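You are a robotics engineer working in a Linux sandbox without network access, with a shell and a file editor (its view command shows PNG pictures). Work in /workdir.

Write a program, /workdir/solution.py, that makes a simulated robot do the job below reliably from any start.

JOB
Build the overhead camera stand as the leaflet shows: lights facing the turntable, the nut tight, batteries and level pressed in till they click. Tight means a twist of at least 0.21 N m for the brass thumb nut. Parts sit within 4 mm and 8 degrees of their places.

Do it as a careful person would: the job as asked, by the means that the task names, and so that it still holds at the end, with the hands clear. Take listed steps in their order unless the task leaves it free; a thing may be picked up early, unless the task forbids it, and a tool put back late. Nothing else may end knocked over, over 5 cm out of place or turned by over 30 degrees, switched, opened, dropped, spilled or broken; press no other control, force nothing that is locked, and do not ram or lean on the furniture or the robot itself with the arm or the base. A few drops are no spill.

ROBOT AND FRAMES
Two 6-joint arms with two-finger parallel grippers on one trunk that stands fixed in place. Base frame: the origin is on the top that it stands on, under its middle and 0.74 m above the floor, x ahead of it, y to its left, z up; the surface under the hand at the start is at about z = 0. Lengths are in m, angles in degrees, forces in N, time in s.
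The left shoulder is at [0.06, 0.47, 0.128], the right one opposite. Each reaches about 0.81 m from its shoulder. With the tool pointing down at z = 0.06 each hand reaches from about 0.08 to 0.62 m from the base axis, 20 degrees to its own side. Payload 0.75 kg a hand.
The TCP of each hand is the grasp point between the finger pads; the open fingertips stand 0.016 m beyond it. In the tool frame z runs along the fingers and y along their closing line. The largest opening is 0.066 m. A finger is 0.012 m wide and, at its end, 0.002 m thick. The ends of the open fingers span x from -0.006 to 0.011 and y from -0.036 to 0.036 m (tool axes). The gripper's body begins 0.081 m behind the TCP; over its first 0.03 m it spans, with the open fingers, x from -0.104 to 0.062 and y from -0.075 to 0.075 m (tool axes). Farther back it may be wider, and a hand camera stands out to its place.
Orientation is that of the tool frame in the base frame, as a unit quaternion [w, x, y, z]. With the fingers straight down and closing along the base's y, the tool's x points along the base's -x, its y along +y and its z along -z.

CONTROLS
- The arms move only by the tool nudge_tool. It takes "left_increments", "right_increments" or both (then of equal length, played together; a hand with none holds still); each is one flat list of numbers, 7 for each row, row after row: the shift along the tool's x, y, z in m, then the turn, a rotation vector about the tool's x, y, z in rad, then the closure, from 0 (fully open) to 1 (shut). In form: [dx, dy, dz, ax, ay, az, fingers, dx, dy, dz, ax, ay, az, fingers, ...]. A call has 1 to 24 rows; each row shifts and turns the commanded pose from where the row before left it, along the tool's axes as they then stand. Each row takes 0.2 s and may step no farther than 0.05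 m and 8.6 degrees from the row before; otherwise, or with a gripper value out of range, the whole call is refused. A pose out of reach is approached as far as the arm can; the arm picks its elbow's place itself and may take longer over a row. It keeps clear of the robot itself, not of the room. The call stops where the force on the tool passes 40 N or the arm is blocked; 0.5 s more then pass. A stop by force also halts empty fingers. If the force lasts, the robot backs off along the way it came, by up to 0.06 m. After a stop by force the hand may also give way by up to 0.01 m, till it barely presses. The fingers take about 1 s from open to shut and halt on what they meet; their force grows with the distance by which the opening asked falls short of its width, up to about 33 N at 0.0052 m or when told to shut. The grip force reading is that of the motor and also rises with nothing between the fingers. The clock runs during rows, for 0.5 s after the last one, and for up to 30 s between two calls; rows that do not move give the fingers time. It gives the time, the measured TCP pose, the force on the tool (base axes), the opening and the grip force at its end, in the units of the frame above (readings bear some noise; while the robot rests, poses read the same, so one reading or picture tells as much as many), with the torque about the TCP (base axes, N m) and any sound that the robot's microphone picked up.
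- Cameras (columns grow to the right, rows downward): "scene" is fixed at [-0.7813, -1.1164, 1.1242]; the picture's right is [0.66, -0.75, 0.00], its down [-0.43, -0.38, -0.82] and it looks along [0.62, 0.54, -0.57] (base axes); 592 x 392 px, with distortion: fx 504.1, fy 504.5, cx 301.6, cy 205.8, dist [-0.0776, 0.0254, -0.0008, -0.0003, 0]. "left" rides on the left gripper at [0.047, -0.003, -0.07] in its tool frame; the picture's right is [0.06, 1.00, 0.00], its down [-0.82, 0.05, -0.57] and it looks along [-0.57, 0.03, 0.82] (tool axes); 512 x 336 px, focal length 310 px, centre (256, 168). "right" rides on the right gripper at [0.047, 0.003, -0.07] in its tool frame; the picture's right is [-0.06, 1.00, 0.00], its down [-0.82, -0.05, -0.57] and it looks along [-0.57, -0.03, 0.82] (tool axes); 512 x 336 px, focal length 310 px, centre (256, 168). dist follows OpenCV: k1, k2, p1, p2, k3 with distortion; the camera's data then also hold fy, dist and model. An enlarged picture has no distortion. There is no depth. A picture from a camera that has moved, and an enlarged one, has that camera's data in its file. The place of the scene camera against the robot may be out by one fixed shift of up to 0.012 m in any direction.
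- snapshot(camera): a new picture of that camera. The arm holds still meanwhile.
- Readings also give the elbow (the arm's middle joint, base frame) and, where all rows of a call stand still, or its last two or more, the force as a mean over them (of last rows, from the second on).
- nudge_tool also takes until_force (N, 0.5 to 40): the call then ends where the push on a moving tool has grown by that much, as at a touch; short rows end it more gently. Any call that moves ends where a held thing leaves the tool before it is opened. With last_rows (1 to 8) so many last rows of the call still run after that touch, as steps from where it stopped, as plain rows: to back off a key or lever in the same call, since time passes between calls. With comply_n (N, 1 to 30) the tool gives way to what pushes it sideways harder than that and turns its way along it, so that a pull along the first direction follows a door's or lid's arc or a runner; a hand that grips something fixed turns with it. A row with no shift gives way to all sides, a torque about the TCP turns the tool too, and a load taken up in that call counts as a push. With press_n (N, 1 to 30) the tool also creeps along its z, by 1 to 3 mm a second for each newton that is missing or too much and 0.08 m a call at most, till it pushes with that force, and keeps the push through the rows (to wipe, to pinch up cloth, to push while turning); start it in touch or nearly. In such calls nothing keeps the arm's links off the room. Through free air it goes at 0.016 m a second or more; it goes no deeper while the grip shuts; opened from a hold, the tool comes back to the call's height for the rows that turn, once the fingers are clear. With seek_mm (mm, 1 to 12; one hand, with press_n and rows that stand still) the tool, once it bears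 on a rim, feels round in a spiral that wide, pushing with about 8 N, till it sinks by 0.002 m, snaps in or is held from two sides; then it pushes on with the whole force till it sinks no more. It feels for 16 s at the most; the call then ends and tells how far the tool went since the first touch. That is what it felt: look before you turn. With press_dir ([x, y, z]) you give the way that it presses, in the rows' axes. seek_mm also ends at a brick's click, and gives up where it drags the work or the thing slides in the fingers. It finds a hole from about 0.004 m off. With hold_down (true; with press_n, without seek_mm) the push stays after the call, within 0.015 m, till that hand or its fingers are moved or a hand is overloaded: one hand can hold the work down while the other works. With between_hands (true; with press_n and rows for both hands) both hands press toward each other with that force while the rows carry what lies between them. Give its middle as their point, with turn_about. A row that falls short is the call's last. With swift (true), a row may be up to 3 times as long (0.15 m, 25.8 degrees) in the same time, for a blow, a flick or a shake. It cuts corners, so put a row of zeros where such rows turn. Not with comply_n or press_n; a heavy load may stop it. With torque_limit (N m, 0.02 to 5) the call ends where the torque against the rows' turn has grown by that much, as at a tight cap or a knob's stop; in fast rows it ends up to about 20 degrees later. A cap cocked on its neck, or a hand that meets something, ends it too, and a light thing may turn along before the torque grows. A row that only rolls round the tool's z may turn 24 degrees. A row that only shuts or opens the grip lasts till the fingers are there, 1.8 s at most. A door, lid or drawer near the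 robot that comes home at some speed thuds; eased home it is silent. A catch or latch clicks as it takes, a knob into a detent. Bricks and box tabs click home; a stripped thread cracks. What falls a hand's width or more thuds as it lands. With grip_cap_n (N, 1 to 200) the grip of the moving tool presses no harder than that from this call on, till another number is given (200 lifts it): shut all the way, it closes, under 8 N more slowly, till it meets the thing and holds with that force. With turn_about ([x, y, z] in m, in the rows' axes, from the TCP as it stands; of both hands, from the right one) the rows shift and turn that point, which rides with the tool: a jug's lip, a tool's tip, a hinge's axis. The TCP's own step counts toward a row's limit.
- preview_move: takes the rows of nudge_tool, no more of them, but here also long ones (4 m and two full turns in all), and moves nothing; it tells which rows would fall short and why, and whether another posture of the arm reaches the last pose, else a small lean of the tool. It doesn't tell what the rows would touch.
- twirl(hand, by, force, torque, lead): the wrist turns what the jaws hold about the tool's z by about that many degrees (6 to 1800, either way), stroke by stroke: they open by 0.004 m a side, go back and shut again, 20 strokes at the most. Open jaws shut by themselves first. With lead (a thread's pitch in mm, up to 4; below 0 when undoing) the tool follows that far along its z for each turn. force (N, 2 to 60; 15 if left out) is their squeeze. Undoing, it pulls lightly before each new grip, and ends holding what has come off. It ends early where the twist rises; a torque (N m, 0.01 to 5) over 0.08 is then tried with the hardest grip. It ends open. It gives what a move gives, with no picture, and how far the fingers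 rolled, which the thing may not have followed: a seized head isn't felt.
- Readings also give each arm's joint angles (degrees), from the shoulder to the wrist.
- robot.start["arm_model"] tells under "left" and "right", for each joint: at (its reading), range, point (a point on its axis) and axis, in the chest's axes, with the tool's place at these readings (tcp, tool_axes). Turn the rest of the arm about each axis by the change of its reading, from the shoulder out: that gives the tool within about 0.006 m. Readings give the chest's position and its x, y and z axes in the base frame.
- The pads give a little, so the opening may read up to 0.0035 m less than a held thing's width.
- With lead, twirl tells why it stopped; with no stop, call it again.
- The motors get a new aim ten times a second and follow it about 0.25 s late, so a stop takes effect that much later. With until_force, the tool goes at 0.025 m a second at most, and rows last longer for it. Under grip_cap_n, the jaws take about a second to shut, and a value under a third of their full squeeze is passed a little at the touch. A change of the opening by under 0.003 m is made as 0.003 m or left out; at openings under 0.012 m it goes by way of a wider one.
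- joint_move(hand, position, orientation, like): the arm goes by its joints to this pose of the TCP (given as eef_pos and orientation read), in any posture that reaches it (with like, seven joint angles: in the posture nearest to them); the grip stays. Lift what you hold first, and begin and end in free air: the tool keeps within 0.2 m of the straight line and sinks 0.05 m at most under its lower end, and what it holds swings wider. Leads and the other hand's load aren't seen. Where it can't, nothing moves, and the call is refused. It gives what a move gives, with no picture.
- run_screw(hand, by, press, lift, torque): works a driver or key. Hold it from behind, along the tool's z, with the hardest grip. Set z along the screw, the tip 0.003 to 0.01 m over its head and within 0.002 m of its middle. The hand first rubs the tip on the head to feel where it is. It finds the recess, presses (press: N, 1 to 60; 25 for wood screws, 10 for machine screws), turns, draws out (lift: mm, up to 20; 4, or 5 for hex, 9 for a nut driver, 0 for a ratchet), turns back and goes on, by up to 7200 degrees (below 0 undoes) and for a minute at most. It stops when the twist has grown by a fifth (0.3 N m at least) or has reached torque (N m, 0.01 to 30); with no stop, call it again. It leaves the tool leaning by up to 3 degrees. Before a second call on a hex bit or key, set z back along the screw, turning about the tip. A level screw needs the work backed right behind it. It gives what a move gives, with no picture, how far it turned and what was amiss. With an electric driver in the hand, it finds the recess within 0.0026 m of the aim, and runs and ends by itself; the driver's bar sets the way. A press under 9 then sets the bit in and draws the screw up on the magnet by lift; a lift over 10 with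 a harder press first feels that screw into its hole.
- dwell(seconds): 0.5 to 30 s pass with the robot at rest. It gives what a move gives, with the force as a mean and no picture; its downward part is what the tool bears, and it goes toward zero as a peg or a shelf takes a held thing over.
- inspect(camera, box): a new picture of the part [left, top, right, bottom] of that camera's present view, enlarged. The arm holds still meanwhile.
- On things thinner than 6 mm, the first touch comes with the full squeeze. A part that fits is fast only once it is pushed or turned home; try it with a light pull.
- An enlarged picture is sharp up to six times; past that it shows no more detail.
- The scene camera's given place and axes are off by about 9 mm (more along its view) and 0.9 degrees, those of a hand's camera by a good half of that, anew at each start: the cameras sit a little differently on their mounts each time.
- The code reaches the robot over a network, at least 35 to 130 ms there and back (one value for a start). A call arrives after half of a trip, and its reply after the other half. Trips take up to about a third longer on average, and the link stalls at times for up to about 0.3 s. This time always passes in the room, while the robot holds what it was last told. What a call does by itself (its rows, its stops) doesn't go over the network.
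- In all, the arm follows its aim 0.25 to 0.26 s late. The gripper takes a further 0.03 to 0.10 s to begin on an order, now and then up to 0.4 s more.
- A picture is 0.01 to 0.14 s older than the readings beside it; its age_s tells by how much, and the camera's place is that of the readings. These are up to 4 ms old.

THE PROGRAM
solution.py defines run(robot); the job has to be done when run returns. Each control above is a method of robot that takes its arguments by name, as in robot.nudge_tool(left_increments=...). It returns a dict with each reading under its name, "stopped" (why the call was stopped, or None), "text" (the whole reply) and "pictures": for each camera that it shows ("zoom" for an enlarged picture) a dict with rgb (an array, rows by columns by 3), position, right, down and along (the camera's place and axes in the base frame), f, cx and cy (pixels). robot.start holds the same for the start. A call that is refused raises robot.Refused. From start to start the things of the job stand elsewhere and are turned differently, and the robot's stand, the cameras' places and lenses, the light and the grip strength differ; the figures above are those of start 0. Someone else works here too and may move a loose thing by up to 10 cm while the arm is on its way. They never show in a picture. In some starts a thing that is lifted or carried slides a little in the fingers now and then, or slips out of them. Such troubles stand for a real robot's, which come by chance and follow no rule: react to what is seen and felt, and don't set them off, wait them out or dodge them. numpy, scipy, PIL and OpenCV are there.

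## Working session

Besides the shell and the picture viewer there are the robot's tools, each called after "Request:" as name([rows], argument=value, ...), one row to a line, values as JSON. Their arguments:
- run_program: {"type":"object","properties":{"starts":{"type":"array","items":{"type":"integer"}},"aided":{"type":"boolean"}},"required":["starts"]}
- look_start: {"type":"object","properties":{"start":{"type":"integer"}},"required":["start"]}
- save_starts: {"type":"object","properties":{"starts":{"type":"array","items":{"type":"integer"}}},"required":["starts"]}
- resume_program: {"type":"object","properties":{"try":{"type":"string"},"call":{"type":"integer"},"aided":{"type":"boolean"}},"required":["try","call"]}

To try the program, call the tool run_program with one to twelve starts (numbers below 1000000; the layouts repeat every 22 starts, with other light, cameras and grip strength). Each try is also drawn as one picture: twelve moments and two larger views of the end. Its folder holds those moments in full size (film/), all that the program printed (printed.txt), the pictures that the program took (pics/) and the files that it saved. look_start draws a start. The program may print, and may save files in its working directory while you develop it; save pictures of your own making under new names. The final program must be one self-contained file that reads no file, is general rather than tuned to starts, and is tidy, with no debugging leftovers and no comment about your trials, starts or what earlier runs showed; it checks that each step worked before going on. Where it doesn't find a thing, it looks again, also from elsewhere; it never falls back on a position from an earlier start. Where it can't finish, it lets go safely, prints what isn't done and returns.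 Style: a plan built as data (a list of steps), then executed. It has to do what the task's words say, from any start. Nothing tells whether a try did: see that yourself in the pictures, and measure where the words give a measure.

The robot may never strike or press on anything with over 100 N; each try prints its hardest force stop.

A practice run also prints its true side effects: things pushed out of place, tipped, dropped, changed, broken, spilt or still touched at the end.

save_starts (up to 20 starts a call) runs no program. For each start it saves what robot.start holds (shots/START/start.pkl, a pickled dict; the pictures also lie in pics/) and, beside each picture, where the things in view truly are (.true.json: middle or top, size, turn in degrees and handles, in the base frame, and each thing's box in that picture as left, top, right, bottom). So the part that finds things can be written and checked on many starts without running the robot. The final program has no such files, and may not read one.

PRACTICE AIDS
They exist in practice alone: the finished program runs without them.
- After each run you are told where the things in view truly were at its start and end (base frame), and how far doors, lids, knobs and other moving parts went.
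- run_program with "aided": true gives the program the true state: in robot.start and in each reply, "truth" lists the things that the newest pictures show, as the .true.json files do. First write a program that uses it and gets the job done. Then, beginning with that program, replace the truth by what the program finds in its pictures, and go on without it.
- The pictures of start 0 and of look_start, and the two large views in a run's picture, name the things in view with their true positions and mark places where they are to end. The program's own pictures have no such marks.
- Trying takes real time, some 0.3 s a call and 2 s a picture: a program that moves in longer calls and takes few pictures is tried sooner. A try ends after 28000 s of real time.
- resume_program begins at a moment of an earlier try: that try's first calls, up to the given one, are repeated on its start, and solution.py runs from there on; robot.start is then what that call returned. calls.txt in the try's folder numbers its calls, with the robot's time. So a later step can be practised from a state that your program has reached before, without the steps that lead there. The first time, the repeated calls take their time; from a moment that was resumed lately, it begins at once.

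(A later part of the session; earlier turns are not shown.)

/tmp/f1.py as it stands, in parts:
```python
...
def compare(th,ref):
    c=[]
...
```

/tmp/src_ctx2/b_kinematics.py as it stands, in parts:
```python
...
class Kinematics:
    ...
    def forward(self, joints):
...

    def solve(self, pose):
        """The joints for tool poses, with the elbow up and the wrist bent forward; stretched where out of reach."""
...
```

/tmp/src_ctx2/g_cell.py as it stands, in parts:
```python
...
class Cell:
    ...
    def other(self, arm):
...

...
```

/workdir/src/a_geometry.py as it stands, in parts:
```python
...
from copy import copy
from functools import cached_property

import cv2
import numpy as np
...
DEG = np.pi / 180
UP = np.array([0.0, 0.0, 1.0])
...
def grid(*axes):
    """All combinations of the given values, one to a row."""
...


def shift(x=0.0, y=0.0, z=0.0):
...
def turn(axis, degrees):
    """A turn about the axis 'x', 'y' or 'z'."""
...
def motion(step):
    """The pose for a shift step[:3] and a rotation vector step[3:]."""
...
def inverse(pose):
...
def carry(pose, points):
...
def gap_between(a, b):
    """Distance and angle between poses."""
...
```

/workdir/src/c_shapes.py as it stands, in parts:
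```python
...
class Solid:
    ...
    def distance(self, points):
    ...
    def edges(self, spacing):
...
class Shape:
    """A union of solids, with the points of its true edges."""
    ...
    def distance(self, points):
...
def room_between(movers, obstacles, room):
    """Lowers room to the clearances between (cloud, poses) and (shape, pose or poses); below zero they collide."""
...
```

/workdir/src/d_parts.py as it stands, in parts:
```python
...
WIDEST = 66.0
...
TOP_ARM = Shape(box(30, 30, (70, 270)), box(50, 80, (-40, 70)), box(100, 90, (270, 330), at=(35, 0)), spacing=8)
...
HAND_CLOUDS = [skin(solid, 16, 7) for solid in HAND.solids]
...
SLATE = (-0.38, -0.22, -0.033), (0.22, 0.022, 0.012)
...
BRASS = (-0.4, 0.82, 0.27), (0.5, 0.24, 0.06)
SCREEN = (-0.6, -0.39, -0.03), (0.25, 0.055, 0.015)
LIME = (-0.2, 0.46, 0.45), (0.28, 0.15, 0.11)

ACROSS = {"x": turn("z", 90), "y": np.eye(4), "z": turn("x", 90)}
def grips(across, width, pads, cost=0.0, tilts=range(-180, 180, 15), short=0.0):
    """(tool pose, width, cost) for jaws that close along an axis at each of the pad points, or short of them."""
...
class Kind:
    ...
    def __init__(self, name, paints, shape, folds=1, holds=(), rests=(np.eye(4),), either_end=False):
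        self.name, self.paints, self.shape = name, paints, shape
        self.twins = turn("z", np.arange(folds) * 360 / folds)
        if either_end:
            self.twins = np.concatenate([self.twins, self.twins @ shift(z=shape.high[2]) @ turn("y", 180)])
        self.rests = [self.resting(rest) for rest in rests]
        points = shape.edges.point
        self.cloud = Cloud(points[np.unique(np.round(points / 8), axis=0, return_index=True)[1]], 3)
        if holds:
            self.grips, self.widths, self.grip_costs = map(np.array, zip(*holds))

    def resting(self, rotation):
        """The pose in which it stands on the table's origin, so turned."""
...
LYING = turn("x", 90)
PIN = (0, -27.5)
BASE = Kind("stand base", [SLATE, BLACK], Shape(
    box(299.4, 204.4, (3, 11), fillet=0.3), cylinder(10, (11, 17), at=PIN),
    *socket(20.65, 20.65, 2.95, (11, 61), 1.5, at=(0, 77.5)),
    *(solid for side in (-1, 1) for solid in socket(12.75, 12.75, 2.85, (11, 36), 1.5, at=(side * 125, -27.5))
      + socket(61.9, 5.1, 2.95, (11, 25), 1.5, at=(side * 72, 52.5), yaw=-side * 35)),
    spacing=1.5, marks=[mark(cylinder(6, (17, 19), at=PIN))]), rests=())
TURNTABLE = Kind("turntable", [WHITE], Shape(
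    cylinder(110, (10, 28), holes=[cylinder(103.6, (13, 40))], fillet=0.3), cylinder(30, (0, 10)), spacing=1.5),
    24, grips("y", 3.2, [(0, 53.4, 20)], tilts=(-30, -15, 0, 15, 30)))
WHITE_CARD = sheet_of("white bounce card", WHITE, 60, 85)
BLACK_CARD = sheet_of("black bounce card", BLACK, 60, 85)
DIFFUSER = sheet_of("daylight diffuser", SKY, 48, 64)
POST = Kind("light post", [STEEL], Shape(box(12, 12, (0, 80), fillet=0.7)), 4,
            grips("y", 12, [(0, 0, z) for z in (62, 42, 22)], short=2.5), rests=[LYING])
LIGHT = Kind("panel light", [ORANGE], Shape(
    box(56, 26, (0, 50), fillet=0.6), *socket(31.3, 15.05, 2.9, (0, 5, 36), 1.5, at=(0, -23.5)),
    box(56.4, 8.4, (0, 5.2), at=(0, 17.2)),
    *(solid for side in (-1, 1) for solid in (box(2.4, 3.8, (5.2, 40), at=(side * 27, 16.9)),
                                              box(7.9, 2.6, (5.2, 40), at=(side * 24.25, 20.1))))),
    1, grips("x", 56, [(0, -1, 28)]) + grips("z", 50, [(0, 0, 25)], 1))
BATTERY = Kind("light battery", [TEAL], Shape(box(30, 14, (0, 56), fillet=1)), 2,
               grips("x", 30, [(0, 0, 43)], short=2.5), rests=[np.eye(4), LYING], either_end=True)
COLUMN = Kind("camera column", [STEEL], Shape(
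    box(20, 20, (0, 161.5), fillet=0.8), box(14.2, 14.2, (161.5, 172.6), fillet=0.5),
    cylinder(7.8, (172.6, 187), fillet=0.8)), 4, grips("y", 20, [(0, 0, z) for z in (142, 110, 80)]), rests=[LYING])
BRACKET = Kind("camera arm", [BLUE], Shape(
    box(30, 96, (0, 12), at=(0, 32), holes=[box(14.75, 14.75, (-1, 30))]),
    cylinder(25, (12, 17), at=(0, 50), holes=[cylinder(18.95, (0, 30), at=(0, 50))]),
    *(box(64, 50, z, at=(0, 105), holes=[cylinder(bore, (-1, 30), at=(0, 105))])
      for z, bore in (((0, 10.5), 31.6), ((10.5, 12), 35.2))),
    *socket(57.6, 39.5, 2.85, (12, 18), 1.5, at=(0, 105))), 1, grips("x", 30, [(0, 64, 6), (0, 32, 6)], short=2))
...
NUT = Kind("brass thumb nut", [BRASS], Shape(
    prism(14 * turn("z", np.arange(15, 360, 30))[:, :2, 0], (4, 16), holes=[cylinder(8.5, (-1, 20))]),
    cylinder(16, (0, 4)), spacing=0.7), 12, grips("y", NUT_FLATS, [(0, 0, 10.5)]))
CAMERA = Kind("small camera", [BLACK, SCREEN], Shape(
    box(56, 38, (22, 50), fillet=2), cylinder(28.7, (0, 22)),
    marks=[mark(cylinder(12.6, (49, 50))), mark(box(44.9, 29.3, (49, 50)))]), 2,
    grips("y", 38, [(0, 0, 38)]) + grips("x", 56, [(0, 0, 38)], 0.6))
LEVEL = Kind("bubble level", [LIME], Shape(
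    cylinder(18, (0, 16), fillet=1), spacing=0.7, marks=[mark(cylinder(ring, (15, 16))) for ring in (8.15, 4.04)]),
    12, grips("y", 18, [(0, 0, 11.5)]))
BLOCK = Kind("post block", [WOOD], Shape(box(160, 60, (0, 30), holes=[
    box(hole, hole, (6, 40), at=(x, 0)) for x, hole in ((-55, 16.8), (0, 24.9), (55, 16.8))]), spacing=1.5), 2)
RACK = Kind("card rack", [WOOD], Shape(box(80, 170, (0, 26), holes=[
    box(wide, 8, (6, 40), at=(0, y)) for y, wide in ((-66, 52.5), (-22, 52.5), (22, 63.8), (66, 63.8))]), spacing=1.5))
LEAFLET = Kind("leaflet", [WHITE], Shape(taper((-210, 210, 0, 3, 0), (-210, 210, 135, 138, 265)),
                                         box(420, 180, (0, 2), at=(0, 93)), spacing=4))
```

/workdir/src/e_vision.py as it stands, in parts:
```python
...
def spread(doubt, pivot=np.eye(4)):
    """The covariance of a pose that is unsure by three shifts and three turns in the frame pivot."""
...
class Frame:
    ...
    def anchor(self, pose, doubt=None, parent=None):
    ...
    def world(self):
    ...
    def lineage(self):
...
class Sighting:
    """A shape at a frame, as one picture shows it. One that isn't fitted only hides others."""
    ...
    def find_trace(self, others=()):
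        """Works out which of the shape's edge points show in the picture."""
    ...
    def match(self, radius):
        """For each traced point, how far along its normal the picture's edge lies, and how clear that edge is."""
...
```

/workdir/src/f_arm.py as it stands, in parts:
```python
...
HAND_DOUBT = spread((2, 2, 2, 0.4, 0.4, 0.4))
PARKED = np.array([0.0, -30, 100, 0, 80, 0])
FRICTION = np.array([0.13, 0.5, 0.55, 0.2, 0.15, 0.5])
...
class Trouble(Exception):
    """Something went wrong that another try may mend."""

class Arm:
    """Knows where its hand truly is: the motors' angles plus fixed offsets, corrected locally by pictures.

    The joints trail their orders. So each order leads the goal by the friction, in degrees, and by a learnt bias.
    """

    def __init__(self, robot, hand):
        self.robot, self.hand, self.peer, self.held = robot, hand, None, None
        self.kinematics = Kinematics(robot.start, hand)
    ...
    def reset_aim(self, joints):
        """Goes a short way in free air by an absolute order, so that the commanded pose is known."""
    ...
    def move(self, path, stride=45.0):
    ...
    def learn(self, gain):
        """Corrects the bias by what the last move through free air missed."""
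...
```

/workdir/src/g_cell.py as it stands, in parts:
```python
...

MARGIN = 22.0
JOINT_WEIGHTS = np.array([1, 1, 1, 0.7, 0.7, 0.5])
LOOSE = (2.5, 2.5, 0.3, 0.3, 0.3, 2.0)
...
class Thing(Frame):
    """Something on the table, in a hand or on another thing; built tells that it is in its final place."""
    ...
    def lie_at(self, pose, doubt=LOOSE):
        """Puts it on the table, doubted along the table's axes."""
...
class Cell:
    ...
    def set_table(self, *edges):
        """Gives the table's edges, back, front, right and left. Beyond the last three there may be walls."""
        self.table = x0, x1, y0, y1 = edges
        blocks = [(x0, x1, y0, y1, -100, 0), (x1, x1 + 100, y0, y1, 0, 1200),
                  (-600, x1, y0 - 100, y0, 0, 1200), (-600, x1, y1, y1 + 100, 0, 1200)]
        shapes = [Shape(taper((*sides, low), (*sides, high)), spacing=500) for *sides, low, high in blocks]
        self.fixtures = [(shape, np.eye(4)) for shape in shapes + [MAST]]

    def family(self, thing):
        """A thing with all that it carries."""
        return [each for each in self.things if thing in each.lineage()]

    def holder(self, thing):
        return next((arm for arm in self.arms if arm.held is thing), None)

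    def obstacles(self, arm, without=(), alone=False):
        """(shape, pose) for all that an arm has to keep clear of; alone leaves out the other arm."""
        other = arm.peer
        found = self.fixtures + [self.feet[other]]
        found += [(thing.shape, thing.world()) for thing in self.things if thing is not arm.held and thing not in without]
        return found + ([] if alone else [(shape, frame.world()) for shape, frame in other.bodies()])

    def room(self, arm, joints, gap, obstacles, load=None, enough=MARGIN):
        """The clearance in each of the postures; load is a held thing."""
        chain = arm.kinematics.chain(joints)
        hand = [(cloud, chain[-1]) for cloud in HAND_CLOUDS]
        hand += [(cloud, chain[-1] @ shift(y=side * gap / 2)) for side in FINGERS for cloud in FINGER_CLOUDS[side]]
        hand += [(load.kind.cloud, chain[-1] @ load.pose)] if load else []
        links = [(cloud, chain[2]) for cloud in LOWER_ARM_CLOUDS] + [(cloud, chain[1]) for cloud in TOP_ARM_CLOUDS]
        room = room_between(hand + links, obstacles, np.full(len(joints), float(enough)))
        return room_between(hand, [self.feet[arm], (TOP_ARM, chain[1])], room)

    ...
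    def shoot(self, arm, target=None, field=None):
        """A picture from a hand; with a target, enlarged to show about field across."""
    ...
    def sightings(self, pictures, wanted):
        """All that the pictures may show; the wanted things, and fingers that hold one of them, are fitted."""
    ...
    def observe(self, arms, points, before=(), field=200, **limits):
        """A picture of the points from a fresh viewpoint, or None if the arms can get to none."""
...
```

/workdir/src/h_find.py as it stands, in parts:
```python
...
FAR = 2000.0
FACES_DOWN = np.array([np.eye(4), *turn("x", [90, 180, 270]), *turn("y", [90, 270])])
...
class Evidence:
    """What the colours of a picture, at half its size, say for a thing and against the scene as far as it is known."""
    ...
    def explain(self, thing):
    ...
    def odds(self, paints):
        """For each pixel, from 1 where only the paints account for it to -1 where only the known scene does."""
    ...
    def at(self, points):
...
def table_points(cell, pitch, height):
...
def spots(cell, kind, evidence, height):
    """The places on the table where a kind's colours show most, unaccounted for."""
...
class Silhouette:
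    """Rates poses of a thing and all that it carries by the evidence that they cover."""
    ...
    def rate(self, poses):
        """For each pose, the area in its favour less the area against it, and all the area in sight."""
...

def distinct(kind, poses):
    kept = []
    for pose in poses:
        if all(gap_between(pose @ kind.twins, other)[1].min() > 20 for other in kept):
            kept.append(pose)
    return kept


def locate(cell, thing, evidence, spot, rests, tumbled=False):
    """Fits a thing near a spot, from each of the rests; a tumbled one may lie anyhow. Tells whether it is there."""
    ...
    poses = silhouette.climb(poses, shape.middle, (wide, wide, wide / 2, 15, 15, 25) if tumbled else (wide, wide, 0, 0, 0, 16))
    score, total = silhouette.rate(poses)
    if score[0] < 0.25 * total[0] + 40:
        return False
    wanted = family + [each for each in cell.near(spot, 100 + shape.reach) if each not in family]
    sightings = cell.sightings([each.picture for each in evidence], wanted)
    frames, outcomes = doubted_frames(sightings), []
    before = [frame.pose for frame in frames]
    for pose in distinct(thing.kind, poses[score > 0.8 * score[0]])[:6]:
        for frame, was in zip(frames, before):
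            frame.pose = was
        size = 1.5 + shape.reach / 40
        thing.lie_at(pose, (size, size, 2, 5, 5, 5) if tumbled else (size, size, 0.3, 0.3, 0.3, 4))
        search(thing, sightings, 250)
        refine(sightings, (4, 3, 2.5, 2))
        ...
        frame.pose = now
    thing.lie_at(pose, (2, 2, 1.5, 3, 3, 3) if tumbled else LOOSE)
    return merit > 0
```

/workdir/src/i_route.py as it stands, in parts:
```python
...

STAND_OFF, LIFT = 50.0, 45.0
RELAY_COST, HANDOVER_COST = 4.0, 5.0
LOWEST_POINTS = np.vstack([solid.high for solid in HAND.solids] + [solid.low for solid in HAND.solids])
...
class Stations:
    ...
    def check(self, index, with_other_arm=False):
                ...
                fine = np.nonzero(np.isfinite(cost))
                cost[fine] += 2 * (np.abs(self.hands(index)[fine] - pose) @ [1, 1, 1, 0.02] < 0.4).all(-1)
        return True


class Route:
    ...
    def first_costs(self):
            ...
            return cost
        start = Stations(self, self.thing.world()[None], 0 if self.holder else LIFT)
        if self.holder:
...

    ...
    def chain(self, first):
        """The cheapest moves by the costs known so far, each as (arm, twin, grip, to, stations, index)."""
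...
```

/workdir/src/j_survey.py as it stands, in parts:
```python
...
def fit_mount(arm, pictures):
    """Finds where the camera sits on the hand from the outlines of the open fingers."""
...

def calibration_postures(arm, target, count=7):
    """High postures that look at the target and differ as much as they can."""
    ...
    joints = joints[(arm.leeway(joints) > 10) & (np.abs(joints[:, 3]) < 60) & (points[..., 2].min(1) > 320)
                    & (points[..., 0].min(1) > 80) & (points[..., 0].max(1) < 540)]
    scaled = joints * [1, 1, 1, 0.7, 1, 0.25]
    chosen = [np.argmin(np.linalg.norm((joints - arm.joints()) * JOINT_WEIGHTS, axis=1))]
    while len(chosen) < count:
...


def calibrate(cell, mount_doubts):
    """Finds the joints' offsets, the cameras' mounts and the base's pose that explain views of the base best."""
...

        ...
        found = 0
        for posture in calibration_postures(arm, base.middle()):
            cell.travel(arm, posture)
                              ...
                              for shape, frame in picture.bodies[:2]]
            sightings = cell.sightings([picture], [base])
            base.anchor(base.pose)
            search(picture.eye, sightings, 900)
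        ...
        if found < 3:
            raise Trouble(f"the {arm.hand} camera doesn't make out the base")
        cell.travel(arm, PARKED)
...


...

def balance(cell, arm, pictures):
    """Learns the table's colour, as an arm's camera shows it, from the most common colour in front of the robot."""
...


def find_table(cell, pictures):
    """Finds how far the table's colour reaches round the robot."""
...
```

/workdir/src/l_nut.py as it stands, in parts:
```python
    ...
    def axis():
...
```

View /workdir/pics/sv.png

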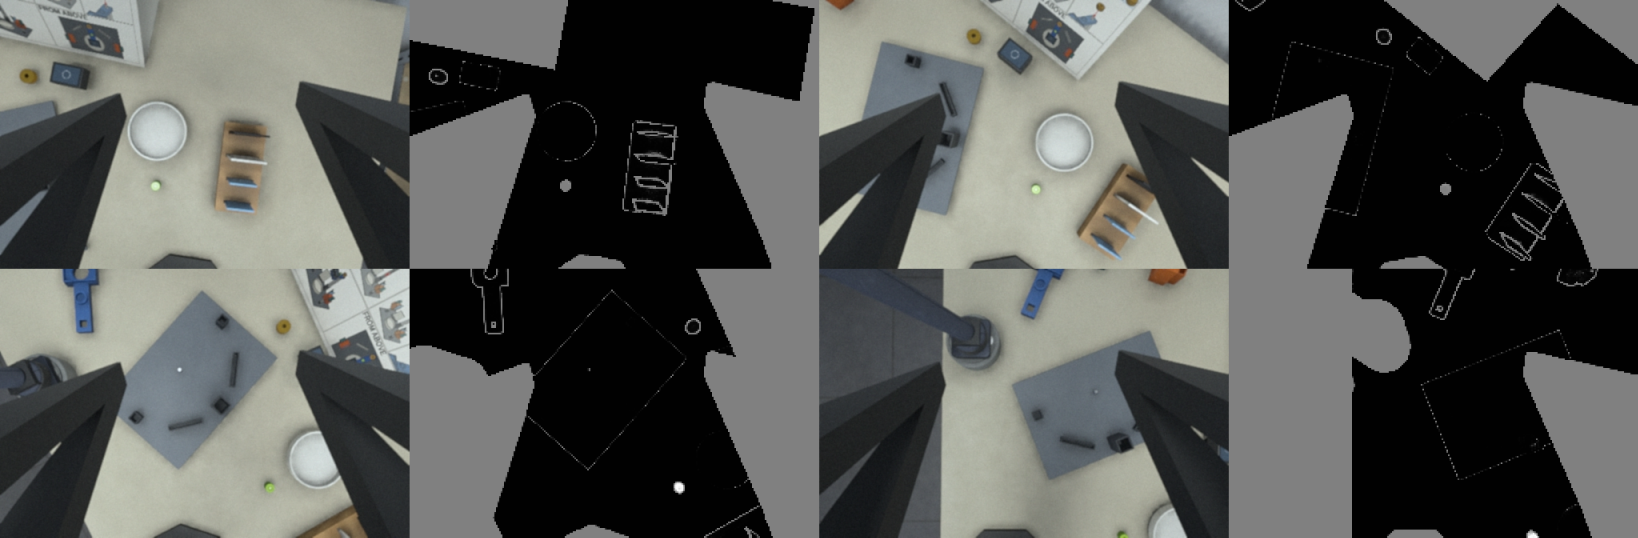

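```bash
cd /workdir/src; python - <<'E'
p='/workdir/src/d_parts.py'; s=open(p).read()
s=s.replace('''LIME = (-0.2, 0.46, 0.45), (0.28, 0.15, 0.11)
''','''BRASS_GLARE = (0.35, 0.35, 0.2), (0.2, 0.18, 0.06)
LIME = (-0.2, 0.46, 0.45), (0.28, 0.15, 0.11)
LIME_GLARE = (0.2, 0.06, 0.15), (0.15, 0.1, 0.06)
''').replace('[BRASS]','[BRASS, BRASS_GLARE]').replace('[LIME]','[LIME, LIME_GLARE]')
s=s.replace('''grips("y", 12, [(0, 0, z) for z in (62, 42, 22)], short=2.5), rests=[LYING])''','''grips("y", 12, [(0, 0, z) for z in (62, 42, 22)], short=2.5), rests=[LYING], either_end=True)''')
open(p,'w').write(s)

p='/workdir/src/f_arm.py'; s=open(p).read()
s=s.replace("PARKED = np.array([0.0,","PARKED = np.array([6.0,")
open(p,'w').write(s)

p='/workdir/src/g_cell.py'; s=open(p).read()
old=s[s.index("        self.table = x0, x1, y0, y1 = edges"):s.index("        shapes = [Shape(taper")]
s=s.replace(old,'''        self.table = x0, x1, y0, y1 = edges
        front, right, left = x1 + 30, min(y0 - 35, -590), max(y1 + 35, 590)
        blocks = [(x0, x1, y0, y1, -100, 0), (front, front + 100, right, left, -100, 1200),
                  (-600, front, right - 100, right, -100, 1200), (-600, front, left, left + 100, -100, 1200)]
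''')
s=s.replace('''        return room_between(hand, [self.feet[arm], (TOP_ARM, chain[1])], room)''','''        room = room_between(hand[:len(HAND_CLOUDS)], [self.feet[arm]], room + OWN_MARGIN) - OWN_MARGIN
        return room_between(hand, [self.feet[arm], (TOP_ARM, chain[1])], room)''').replace("MARGIN = 22.0\n","MARGIN, OWN_MARGIN = 22.0, 30.0\n")
s=s.replace('''    def family(self, thing):
        """A thing with all that it carries."""
        return [each for each in self.things if thing in each.lineage()]
''','''    def family(self, thing):
        """A thing and all that it carries."""
        return [thing] + [each for each in self.things if thing in each.lineage()[1:]]

    def free_arms(self):
        return [arm for arm in self.arms if not arm.held]

    def lift_for(self, thing):
        """How far a thing has to be raised to come clear of what it sits in."""
        lifts, family = np.arange(LIFT, 100, 15), self.family(thing)
        others = [(each.shape, each.world()) for each in self.things if each not in family]
        room = room_between([(thing.kind.cloud, shift(z=lifts) @ thing.world())], others, np.full(len(lifts), 6.0))
        return lifts[np.argmax(room)]
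''').replace("JOINT_WEIGHTS = np","STAND_OFF, LIFT = 50.0, 45.0\nJOINT_WEIGHTS = np")
open(p,'w').write(s)

p='/workdir/src/i_route.py'; s=open(p).read()
s=s.replace("STAND_OFF, LIFT = 50.0, 45.0\n","").replace("0 if self.holder else LIFT)","0 if self.holder else self.cell.lift_for(self.thing))").replace("cost[fine] += 2 * (np.abs","cost[fine] += 0.7 * (np.abs")
open(p,'w').write(s)

p='/workdir/src/h_find.py'; s=open(p).read()
s=s.replace('''    thing.lie_at(pose, (2, 2, 1.5, 3, 3, 3) if tumbled else LOOSE)
    return merit > 0
''','''    thing.lie_at(*(come_to_rest(cell, thing.kind, pose) if tumbled else (pose, LOOSE)))
    return merit > 0


def locate_upright(cell, thing, evidence, rest):
    """Looks through the evidence for a thing that stands on the table so turned. Tells whether it was found."""
    return any(locate(cell, thing, evidence, spot, [thing.kind.resting(rest)])
               for spot in islice(spots(cell, thing.kind, evidence, min(thing.shape.middle[2], 15)), 4))


def least_seen(cell, evidence, centre, width):
    """A cluster of places, about width from centre or less, that the pictures have shown least."""
    points = table_points(cell, 25, 12)
    hope = 1 / (1 + (np.linalg.norm((points - centre)[..., :2], axis=-1) / width) ** 4)
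    for each in evidence:
        hope *= np.where(each.at(points)[1], 0.1, 1)
    for thing in cell.things:
        hope *= thing.shape.distance(carry(inverse(thing.world()), points)) > 0
    middle = points[np.unravel_index(np.argmax(cv2.GaussianBlur(hope, (0, 0), 3)), hope.shape)]
    hope *= np.linalg.norm(points - middle, axis=-1) < 150
    return points.reshape(-1, 3)[np.argsort(-hope.ravel())[:30]]


def find(cell, thing, centre, width, evidence=()):
    """Searches the table for a thing, outward from centre, and measures from close by how it lies."""
    kind, family, evidence, tried = thing.kind, cell.family(thing), list(evidence), []
    tumbled, size = kind.grips is not None, kind.shape.reach
    rests = distinct(kind, [kind.resting(rest) for rest in FACES_DOWN], lean_between) if tumbled else [np.eye(4)]
    for _ in range(20):
        thing.lie_at(shift(z=-FAR))
        fresh = (spot for spot in islice(spots(cell, kind, evidence, 12), 6)
                 if all(np.linalg.norm(spot - other) > size + 10 for other in tried))
        spot, pictures = next(fresh, None) if len(evidence) > 1 else None, []
        if spot is None:
            points = least_seen(cell, evidence, centre, width)
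            pictures += filter(None, [cell.observe(cell.free_arms(), points, (), 700, heights=(50, 75), distances=(330, 430))])
            centre = centre if pictures else (centre + cell.base.middle()) / 2
        else:
            tried.append(spot)
            points = spot + grid((-12, 12), (-12, 12), (4, 16))
            for _ in range(3):
                pictures += filter(None, [cell.observe(cell.free_arms(), points, pictures, 3.5 * size + 110,
                                                       heights=(35, 50, 65), distances=(200 + size, 290 + size))])
        close = [Evidence(cell, picture, family) for picture in pictures]
        if spot is not None and close and locate(cell, thing, close, spot, rests, tumbled):
            return
        evidence += close
    raise Failure(f"the {thing.name} is nowhere to be seen")
''')
s=s.replace('''def distinct(kind, poses):
    kept = []
    for pose in poses:
        if all(gap_between(pose @ kind.twins, other)[1].min() > 20 for other in kept):
            kept.append(pose)
    return kept
''','''def angle_between(poses, other):
    return gap_between(poses, other)[1]


def lean_between(poses, other):
    return np.arccos(np.clip(poses[:, 2, :3] @ other[2, :3], -1, 1)) / DEG


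def distinct(kind, poses, angle):
    """Leaves out the poses that are, by the given measure of angle, much the same as an earlier one."""
    kept = []
    for pose in poses:
        if all(angle(pose @ kind.twins, other).min() > 20 for other in kept):
            kept.append(pose)
    return kept


def come_to_rest(cell, kind, pose):
    """A measured pose and its doubt, corrected by knowing that a thing lies flat where it very nearly does."""
    up = pose[2, :3]
    if len(kind.twins) >= 12 and abs(up[2]) < 0.9:
        pose = pose @ turn("z", -np.arctan2(up[0], up[1]) / DEG)
    upmost = max(np.vstack([pose.T[:3, :3], -pose.T[:3, :3]]), key=lambda axis: axis[2])
    middle = shift(*carry(pose, kind.shape.middle))
    level = middle @ motion(np.r_[0, 0, 0, np.cross(upmost, UP) / DEG]) @ inverse(middle) @ pose
    lowest = carry(level, kind.shape.edges.point)[:, 2].min()
    for floor in (0, cell.base.pose[2, 3] + PLATE_TOP):
        if upmost[2] > np.cos(4 * DEG) and abs(lowest - floor) < 4:
            return shift(z=floor - lowest) @ level, LOOSE
    return pose, (2.5, 2.5, 1.5, 2, 2, 2)
''').replace("distinct(thing.kind, poses[score > 0.8 * score[0]])","distinct(thing.kind, poses[score > 0.8 * score[0]], angle_between)")
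open(p,'w').write(s)
p='/workdir/src/d_parts.py'; s=open(p).read()
s=s.replace('''        if holds:
            self.grips, self.widths, self.grip_costs = map(np.array, zip(*holds))
''','''        self.grips, self.widths, self.grip_costs = map(np.array, zip(*holds)) if holds else [None] * 3
''').replace("PIN = (0, -27.5)\n","PIN, PLATE_TOP = (0, -27.5), 11\n")
open(p,'w').write(s)
p='/workdir/src/a_geometry.py'; s=open(p).read()
s=s.replace("from functools import cached_property\n","from functools import cached_property\nfrom itertools import islice\n"); open(p,'w').write(s)
p='/workdir/src/f_arm.py'; s=open(p).read()
s=s.replace('''class Arm:''','''class Failure(Exception):
    """The job can't be finished."""


class Arm:''',1); open(p,'w').write(s)

p='/workdir/src/j_survey.py'; s=open(p).read()
s=s.replace('''def calibration_postures(arm, target, count=7):''','''def calibration_postures(cell, arm, target, count=7):''').replace("calibration_postures(arm, base.middle())","calibration_postures(cell, arm, base.middle())")
s=s.replace('''                    & (points[..., 0].min(1) > 80) & (points[..., 0].max(1) < 540)]
''','''                    & (points[..., 0].min(1) > 80) & (points[..., 0].max(1) < 540)]
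    joints = joints[cell.room(arm, joints, WIDEST, cell.fixtures, enough=45) > 44]
''')
s=s.replace('''            sightings = cell.sightings([picture], [base])
''','''            sightings = [Sighting(picture, shape, frame, frame is base) for shape, frame in picture.bodies + [(base.shape, base)]]
''').replace('''            raise Trouble(f"the {arm.hand} camera doesn't make out the base")''','''            raise Failure(f"the {arm.hand} camera doesn't make out the base")''')
old=s[s.index("LOOKS = "):s.index("def balance")]
s=s.replace(old,'''LOOKOUT = np.array([0.0, -15, 75, 0, 85, 168])
UNEXPLORED = Shape(box(600, 2400, (0, 280), at=(560, 0)), spacing=500)
IN_HOLDER = (1, 1, 0.3, 1.5, 1.5, 2)
STOCK = [(RACK, [(kind, shift(0, y, 6)) for kind, y in ((DIFFUSER, -66), (DIFFUSER, -22), (WHITE_CARD, 22), (BLACK_CARD, 66))]),
         (BLOCK, [(kind, shift(x, 0, 6)) for kind, x in ((POST, -55), (COLUMN, 0), (POST, 55))]),
         *((kind, []) for kind in (TURNTABLE, BRACKET, LIGHT, LIGHT, BATTERY, BATTERY, CAMERA, NUT, LEVEL))]


def look_round(cell, arm, waists):
    """Pictures from high over the table, one for each angle of the waist."""
    pictures = []
    arm.move([LOOKOUT + [30, 0, 0, 0, 0, -168], LOOKOUT + [30, 0, 0, 0, 0, 0]])
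    for waist in waists:
        arm.move([LOOKOUT + [waist, 0, 0, 0, 0, 0]])
        arm.learn(0.4)
        pictures.append(cell.shoot(arm))
    arm.move([LOOKOUT + [30, 0, 0, 0, 0, 0], LOOKOUT + [30, 0, 0, 0, 0, -168], PARKED])
    return pictures


''')
s+='''

def find_base(cell, pictures):
    """Finds the base roughly, in a single picture, as the cameras aren't calibrated yet. Tells whether it did."""
    cell.base = Thing(BASE, np.eye(4))
    views = [Evidence(cell, picture) for picture in pictures]
    for view in sorted(views, key=lambda view: -np.sum(view.odds([SLATE]) > 0.5))[:4]:
        hand = view.picture.eye.parent
        hand.anchor(hand.expected, spread((6, 6, 6, 2, 2, 0.5)))
        if locate_upright(cell, cell.base, [view], np.eye(4)):
            cell.base.built = True
            cell.things.append(cell.base)
            return True
    return False


def take_stock(cell, pictures):
    """Finds the leaflet and all the parts; what the pictures don't show is searched for afterwards."""
    evidence, unseen = [Evidence(cell, picture) for picture in pictures], []
    for kind, contents in [(LEAFLET, [])] + STOCK:
        thing = Thing(kind, np.eye(4))
        cell.things += [thing] + [Thing(each, pose, spread(IN_HOLDER), thing) for each, pose in contents]
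        if locate_upright(cell, thing, evidence, LYING if kind is BATTERY else np.eye(4)):
            for each, member in product(evidence, cell.family(thing)):
                each.explain(member)
        else:
            thing.lie_at(shift(z=-FAR))
            unseen.append(thing)
    for thing in unseen:
        find(cell, thing, cell.base.middle(), 450, evidence)
        for each, member in product(evidence, cell.family(thing)):
            each.explain(member)


def survey(cell):
    """Calibrates both arms and finds the table and all that is on it."""
    for arm in cell.arms:
        arm.move([arm.motors + [0, -14, 0, 0, 0, 0]])
        arm.reset_aim(PARKED)
    pictures, mount_doubts = [], []
    for arm in cell.arms:
        own = look_round(cell, arm, (30, 3, 57, 84, 110))
        mount_doubts.append(fit_mount(arm, own[:3]))
        for picture in own:
            picture.eye.anchor(arm.mount, None, picture.eye.parent)
        balance(cell, arm, own)
        pictures += own
    find_table(cell, pictures)
    if not find_base(cell, pictures):
        pictures += [picture for arm in cell.arms for picture in look_round(cell, arm, (44, 70, 97))]
        if not find_base(cell, pictures[10:]):
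            raise Failure("the stand's base is nowhere to be seen")
    cell.fixtures.append((UNEXPLORED, np.eye(4)))
    calibrate(cell, mount_doubts)
    for picture in pictures:
        arm, hand = picture.arm, picture.eye.parent
        hand.anchor(arm.kinematics.forward(arm.kinematics.solve(hand.expected) + arm.offsets), HAND_DOUBT)
        picture.eye.anchor(arm.mount, None, hand)
    find_table(cell, pictures)
    take_stock(cell, pictures)
'''
open(p,'w').write(s)
p='/workdir/src/a_geometry.py'; s=open(p).read()
s=s.replace("import islice","import islice, product"); open(p,'w').write(s)
E
cd ..; cat > /tmp/f3.py <<'E'
exec(open('/tmp/f1.py').read().split("if __name__")[0])
_so=core.Silhouette.climb
def climb(self,*a):
    r=_so(self,*a); s,t=self.rate(r[:1]); print('[q %.2f'%(s[0]/max(t[0],1)),end=''); return r
core.Silhouette.climb=climb
_l=core.locate
def loc(cell,th,ev,*a):
    r=_l(cell,th,ev,*a)
    if r:
        S=cell.sightings([e.picture for e in ev],cell.family(th)); S2=[s for s in S if s.fitted]
        for s in S2: s.find_trace(S)
        S2=[s for s in S2 if len(s.trace.point)>3]; w=[(s.trace.weight,s.match(2)) for s in S2]
        print(' s %.2f'%(sum(a@(c/(1+(o/1.2)**4)) for a,(o,c) in w)/sum(a.sum() for a,_ in w)),end='')
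    print(']' if r else ' no]',end=''); return r
core.locate=loc
for k in map(int,sys.argv[1:]):
    for h in (0,1):
        ref,cell,sv,cal=fresh(k,False)
        for a in cell.arms: balance(cell,a,[p for p in sv if p.arm is a])
        find_table(cell,sv); ok=find_base(cell,sv[5*h:5*h+5]); print(k,h,[int(x) for x in cell.table],ok,compare(cell.base,ref))
    ref,cell,sv,cal=fresh(k)
    for a in cell.arms: balance(cell,a,[p for p in sv if p.arm is a])
    find_table(cell,sv); cell.things=[ref.base]; cell.base=ref.base; take_stock(cell,sv); print(' '.join(compare(t,ref) for t in cell.things[2:] if t.parent is None))
E
export OMP_NUM_THREADS=1; python /tmp/f3.py 0 1 2 3 4 > /tmp/o1 2>&1 & python /tmp/f3.py 5 6 7 8 9 > /tmp/o2 2>&1; wait; cat /tmp/o1 /tmp/o2 | sed 's/\[q /[/g; s/ s / /g'
```

```text
[0.98 no][0.98 no][0.98 no][0.53 no][0.48 no][0.99 no][0.93 no]0 0 [-105, 735, -705, 635] False 50.2/175
[1.00 no][1.00 no][0.98 no][0.99 no][0.99 no][0.82 no][0.98 no][0.99 no][0.97 no][0.64 no]0 1 [-105, 735, -705, 635] False 529.9/108
[0.88 0.85][0.37 no][0.64 0.89][0.70 0.91][0.93 0.80][0.75 0.83][0.77 0.84][0.84 0.86][0.68 0.96][0.69 0.97][0.81 0.92][0.48 0.85][0.54 0.84]0.3/0 1.1/0 1.2/1 0.8/0 0.3/0 1.1/0 1.1/0 1.7/0 0.2/0 0.5/11 0.3/0
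[1.00 no][1.00 no][1.00 no][0.97 no][0.97 no]1 0 [-55, 745, -865, 595] False 49.0/90
[1.00 no][0.22 no][1.00 no][1.00 no][0.99 no][0.58 no][0.45 no][0.96 no][0.98 no][0.31 no][0.78 no]1 1 [-55, 745, -865, 595] False 36.3/90
[0.52 no][0.54 no][0.85 0.75][0.35 no][0.67 0.87][0.73 0.91][0.92 0.90][0.73 0.81][0.81 0.87][0.77 0.80][0.60 0.95][0.67 0.99][0.79 0.91][0.48 0.85][0.45 0.82]0.8/0 2.0/0 0.7/0 1.6/0 2.2/0 1.6/0 1.6/0 230.0/61 1.5/0 0.9/14 0.9/1
[0.99 no][0.98 no][0.98 no][0.97 no][0.98 no][0.93 no]2 0 [-85, 725, -715, 675] False 29.6/180
[0.98 no][0.99 no][0.99 no][0.24 no][0.98 no][0.99 no][0.99 no][0.99 no][0.97 no][0.88 no][0.97 no]2 1 [-85, 725, -715, 675] False 19.3/179
[0.84 0.78][0.36 no][0.60 0.94][0.74 0.90][0.94 0.94][0.76 0.81][0.79 0.84][0.73 0.85][0.67 0.95][0.70 0.96][0.78 0.95][0.69 0.93][0.53 0.91]0.4/0 0.5/0 0.3/0 0.4/0 0.3/0 0.9/0 0.5/0 2.2/0 1.2/0 0.3/4 0.4/1
[1.00 no][0.26 no][1.00 no][1.00 no][0.99 no][0.99 no][0.99 no][0.99 no][0.37 no][0.91 no][0.14 no]3 0 [-105, 675, -785, 585] False 81.4/4
[0.98 no][0.31 no][0.98 no][0.98 no][0.99 no][0.90 no][0.31 no][0.99 no][0.96 no][0.31 no][0.34 no][0.38 no][0.97 no]3 1 [-105, 675, -785, 585] False 38.7/179
[0.58 0.53][0.36 no][0.64 0.88][0.74 0.84][0.88 0.86][0.74 0.84][0.80 0.80][0.88 0.82][0.70 0.98][0.67 0.90][0.44 0.81][0.49 0.89][0.52 0.85]2.0/0 1.2/0 0.4/1 0.5/0 1.1/0 0.5/0 1.5/0 1.1/0 2.0/0 0.4/2 1.8/1
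[1.00 no][1.00 no][1.00 no][1.00 no][0.97 no][0.98 no][0.98 no][0.98 no][0.98 no][0.14 no]4 0 [-105, 705, -495, 835] False 58.0/178
[1.00 no][1.00 no][0.96 no][0.23 no][0.96 no]4 1 [-105, 705, -495, 835] False 51.9/92
[0.57 0.93][0.53 0.77][0.68 0.92][0.93 0.73][0.78 0.89][0.83 0.93][0.73 0.86][0.63 0.97][0.62 0.99][0.68 0.89][0.48 0.82][0.54 0.84]1.9/0 1.2/0 1.1/0 0.9/0 0.1/0 0.6/0 263.2/82 1.1/0 0.6/0 1.5/9 2.4/0
[1.00 no][0.43 no][0.43 no][0.99 no][1.00 no][1.00 no][1.00 no][0.26 no][0.98 no][0.99 no][0.99 no][0.92 no][0.44 no][0.54 no][0.98 no]5 0 [-125, 695, -675, 705] False 66.1/26
[0.99 no][0.99 no][1.00 no][0.78 no][0.78 no][0.84 no]5 1 [-125, 695, -675, 705] False 73.5/1
[0.63 0.64][0.44 no][0.56 0.91][0.76 0.88][0.95 0.87][0.77 0.87][0.79 0.85][0.83 0.83][0.65 0.94][0.63 0.96][0.72 0.86][0.57 0.87][0.58 0.73]0.3/0 0.4/0 1.0/0 0.5/0 0.6/0 0.3/0 0.5/0 0.6/0 0.7/0 1.1/10 0.9/1
[1.00 no][0.99 no][0.99 no][0.99 no][0.99 no][0.98 no]6 0 [-95, 725, -715, 655] False 36.2/178
[1.00 no][0.59 no][0.98 no][0.97 no][0.97 no][0.98 no][0.99 no][0.93 no]6 1 [-95, 725, -715, 655] False 17.3/10
[0.48 0.85][0.34 no][0.68 0.94][0.71 0.89][0.91 0.91][0.78 0.86][0.69 0.87][0.80 0.84][0.71 0.95][0.65 0.97][0.79 0.93][0.63 0.91][0.49 0.88]0.9/0 0.6/0 1.0/0 0.5/0 0.9/0 0.6/0 1.0/0 0.7/0 1.2/0 1.1/8 1.3/0
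[1.00 no][1.00 no][1.00 no][0.97 no][0.99 no][0.99 no][0.94 no]7 0 [-75, 735, -665, 745] False 86.0/5
[0.97 no][1.00 no][0.81 no][0.98 no][0.95 no]7 1 [-75, 735, -665, 745] False 12.6/1
[0.87 0.76][0.59 0.95][0.74 0.91][0.94 0.89][0.78 0.90][0.83 0.88][0.76 0.84][0.66 0.98][0.62 0.92][0.82 0.96][0.59 0.90][0.47 0.92]0.3/0 0.5/0 0.4/0 0.7/0 1.5/0 1.2/0 301.2/89 1.4/0 0.4/0 0.8/9 0.3/1
[1.00 no][1.00 no][1.00 no][0.99 no][0.99 no][0.99 no][0.99 no][0.95 no]8 0 [-85, 745, -645, 765] False 20.2/177
[0.98 no][0.72 no][0.97 no][1.00 no][0.96 no][0.28 no][0.17 no]8 1 [-85, 745, -645, 765] False 568.7/6
[0.50 0.83][0.67 0.87][0.77 0.95][0.95 0.93][0.79 0.86][0.80 0.91][0.80 0.86][0.70 0.98][0.74 0.98][0.78 0.90][0.49 0.91][0.56 0.86]0.5/0 1.4/0 0.5/1 0.6/0 1.3/0 1.1/0 272.2/16 1.2/0 0.4/0 0.6/3 0.7/0
[1.00 no][1.00 no][1.00 no][0.89 no][0.94 no][0.97 no]9 0 [-95, 735, -735, 655] False 41.5/1
[1.00 no][0.99 no][1.00 no][0.99 no][0.98 no][0.95 no][0.19 no][0.99 no][0.99 no][0.47 no][0.27 no][0.88 no]9 1 [-95, 735, -735, 655] False 19.9/177
[0.62 no][0.16 no][0.87 0.57][0.36 no][0.57 0.91][0.73 0.93][0.94 0.88][0.77 0.85][0.82 0.92][0.80 0.90][0.70 0.96][0.70 0.94][0.79 0.94][0.67 0.92][0.51 0.89]2.1/0 0.5/0 0.2/1 0.6/0 0.4/0 0.6/0 172.4/77 1.1/0 0.7/0 0.2/8 2.5/0
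```

```bash
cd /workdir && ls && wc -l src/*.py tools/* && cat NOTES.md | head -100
```

```text
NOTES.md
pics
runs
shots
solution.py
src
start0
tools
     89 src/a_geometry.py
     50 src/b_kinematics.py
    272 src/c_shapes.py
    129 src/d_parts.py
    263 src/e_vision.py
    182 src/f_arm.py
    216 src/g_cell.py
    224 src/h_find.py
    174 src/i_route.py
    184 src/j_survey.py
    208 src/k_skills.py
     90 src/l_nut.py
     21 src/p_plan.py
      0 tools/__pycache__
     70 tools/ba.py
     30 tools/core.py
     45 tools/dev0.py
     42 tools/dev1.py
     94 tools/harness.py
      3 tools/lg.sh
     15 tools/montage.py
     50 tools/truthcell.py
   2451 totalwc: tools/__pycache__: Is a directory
```

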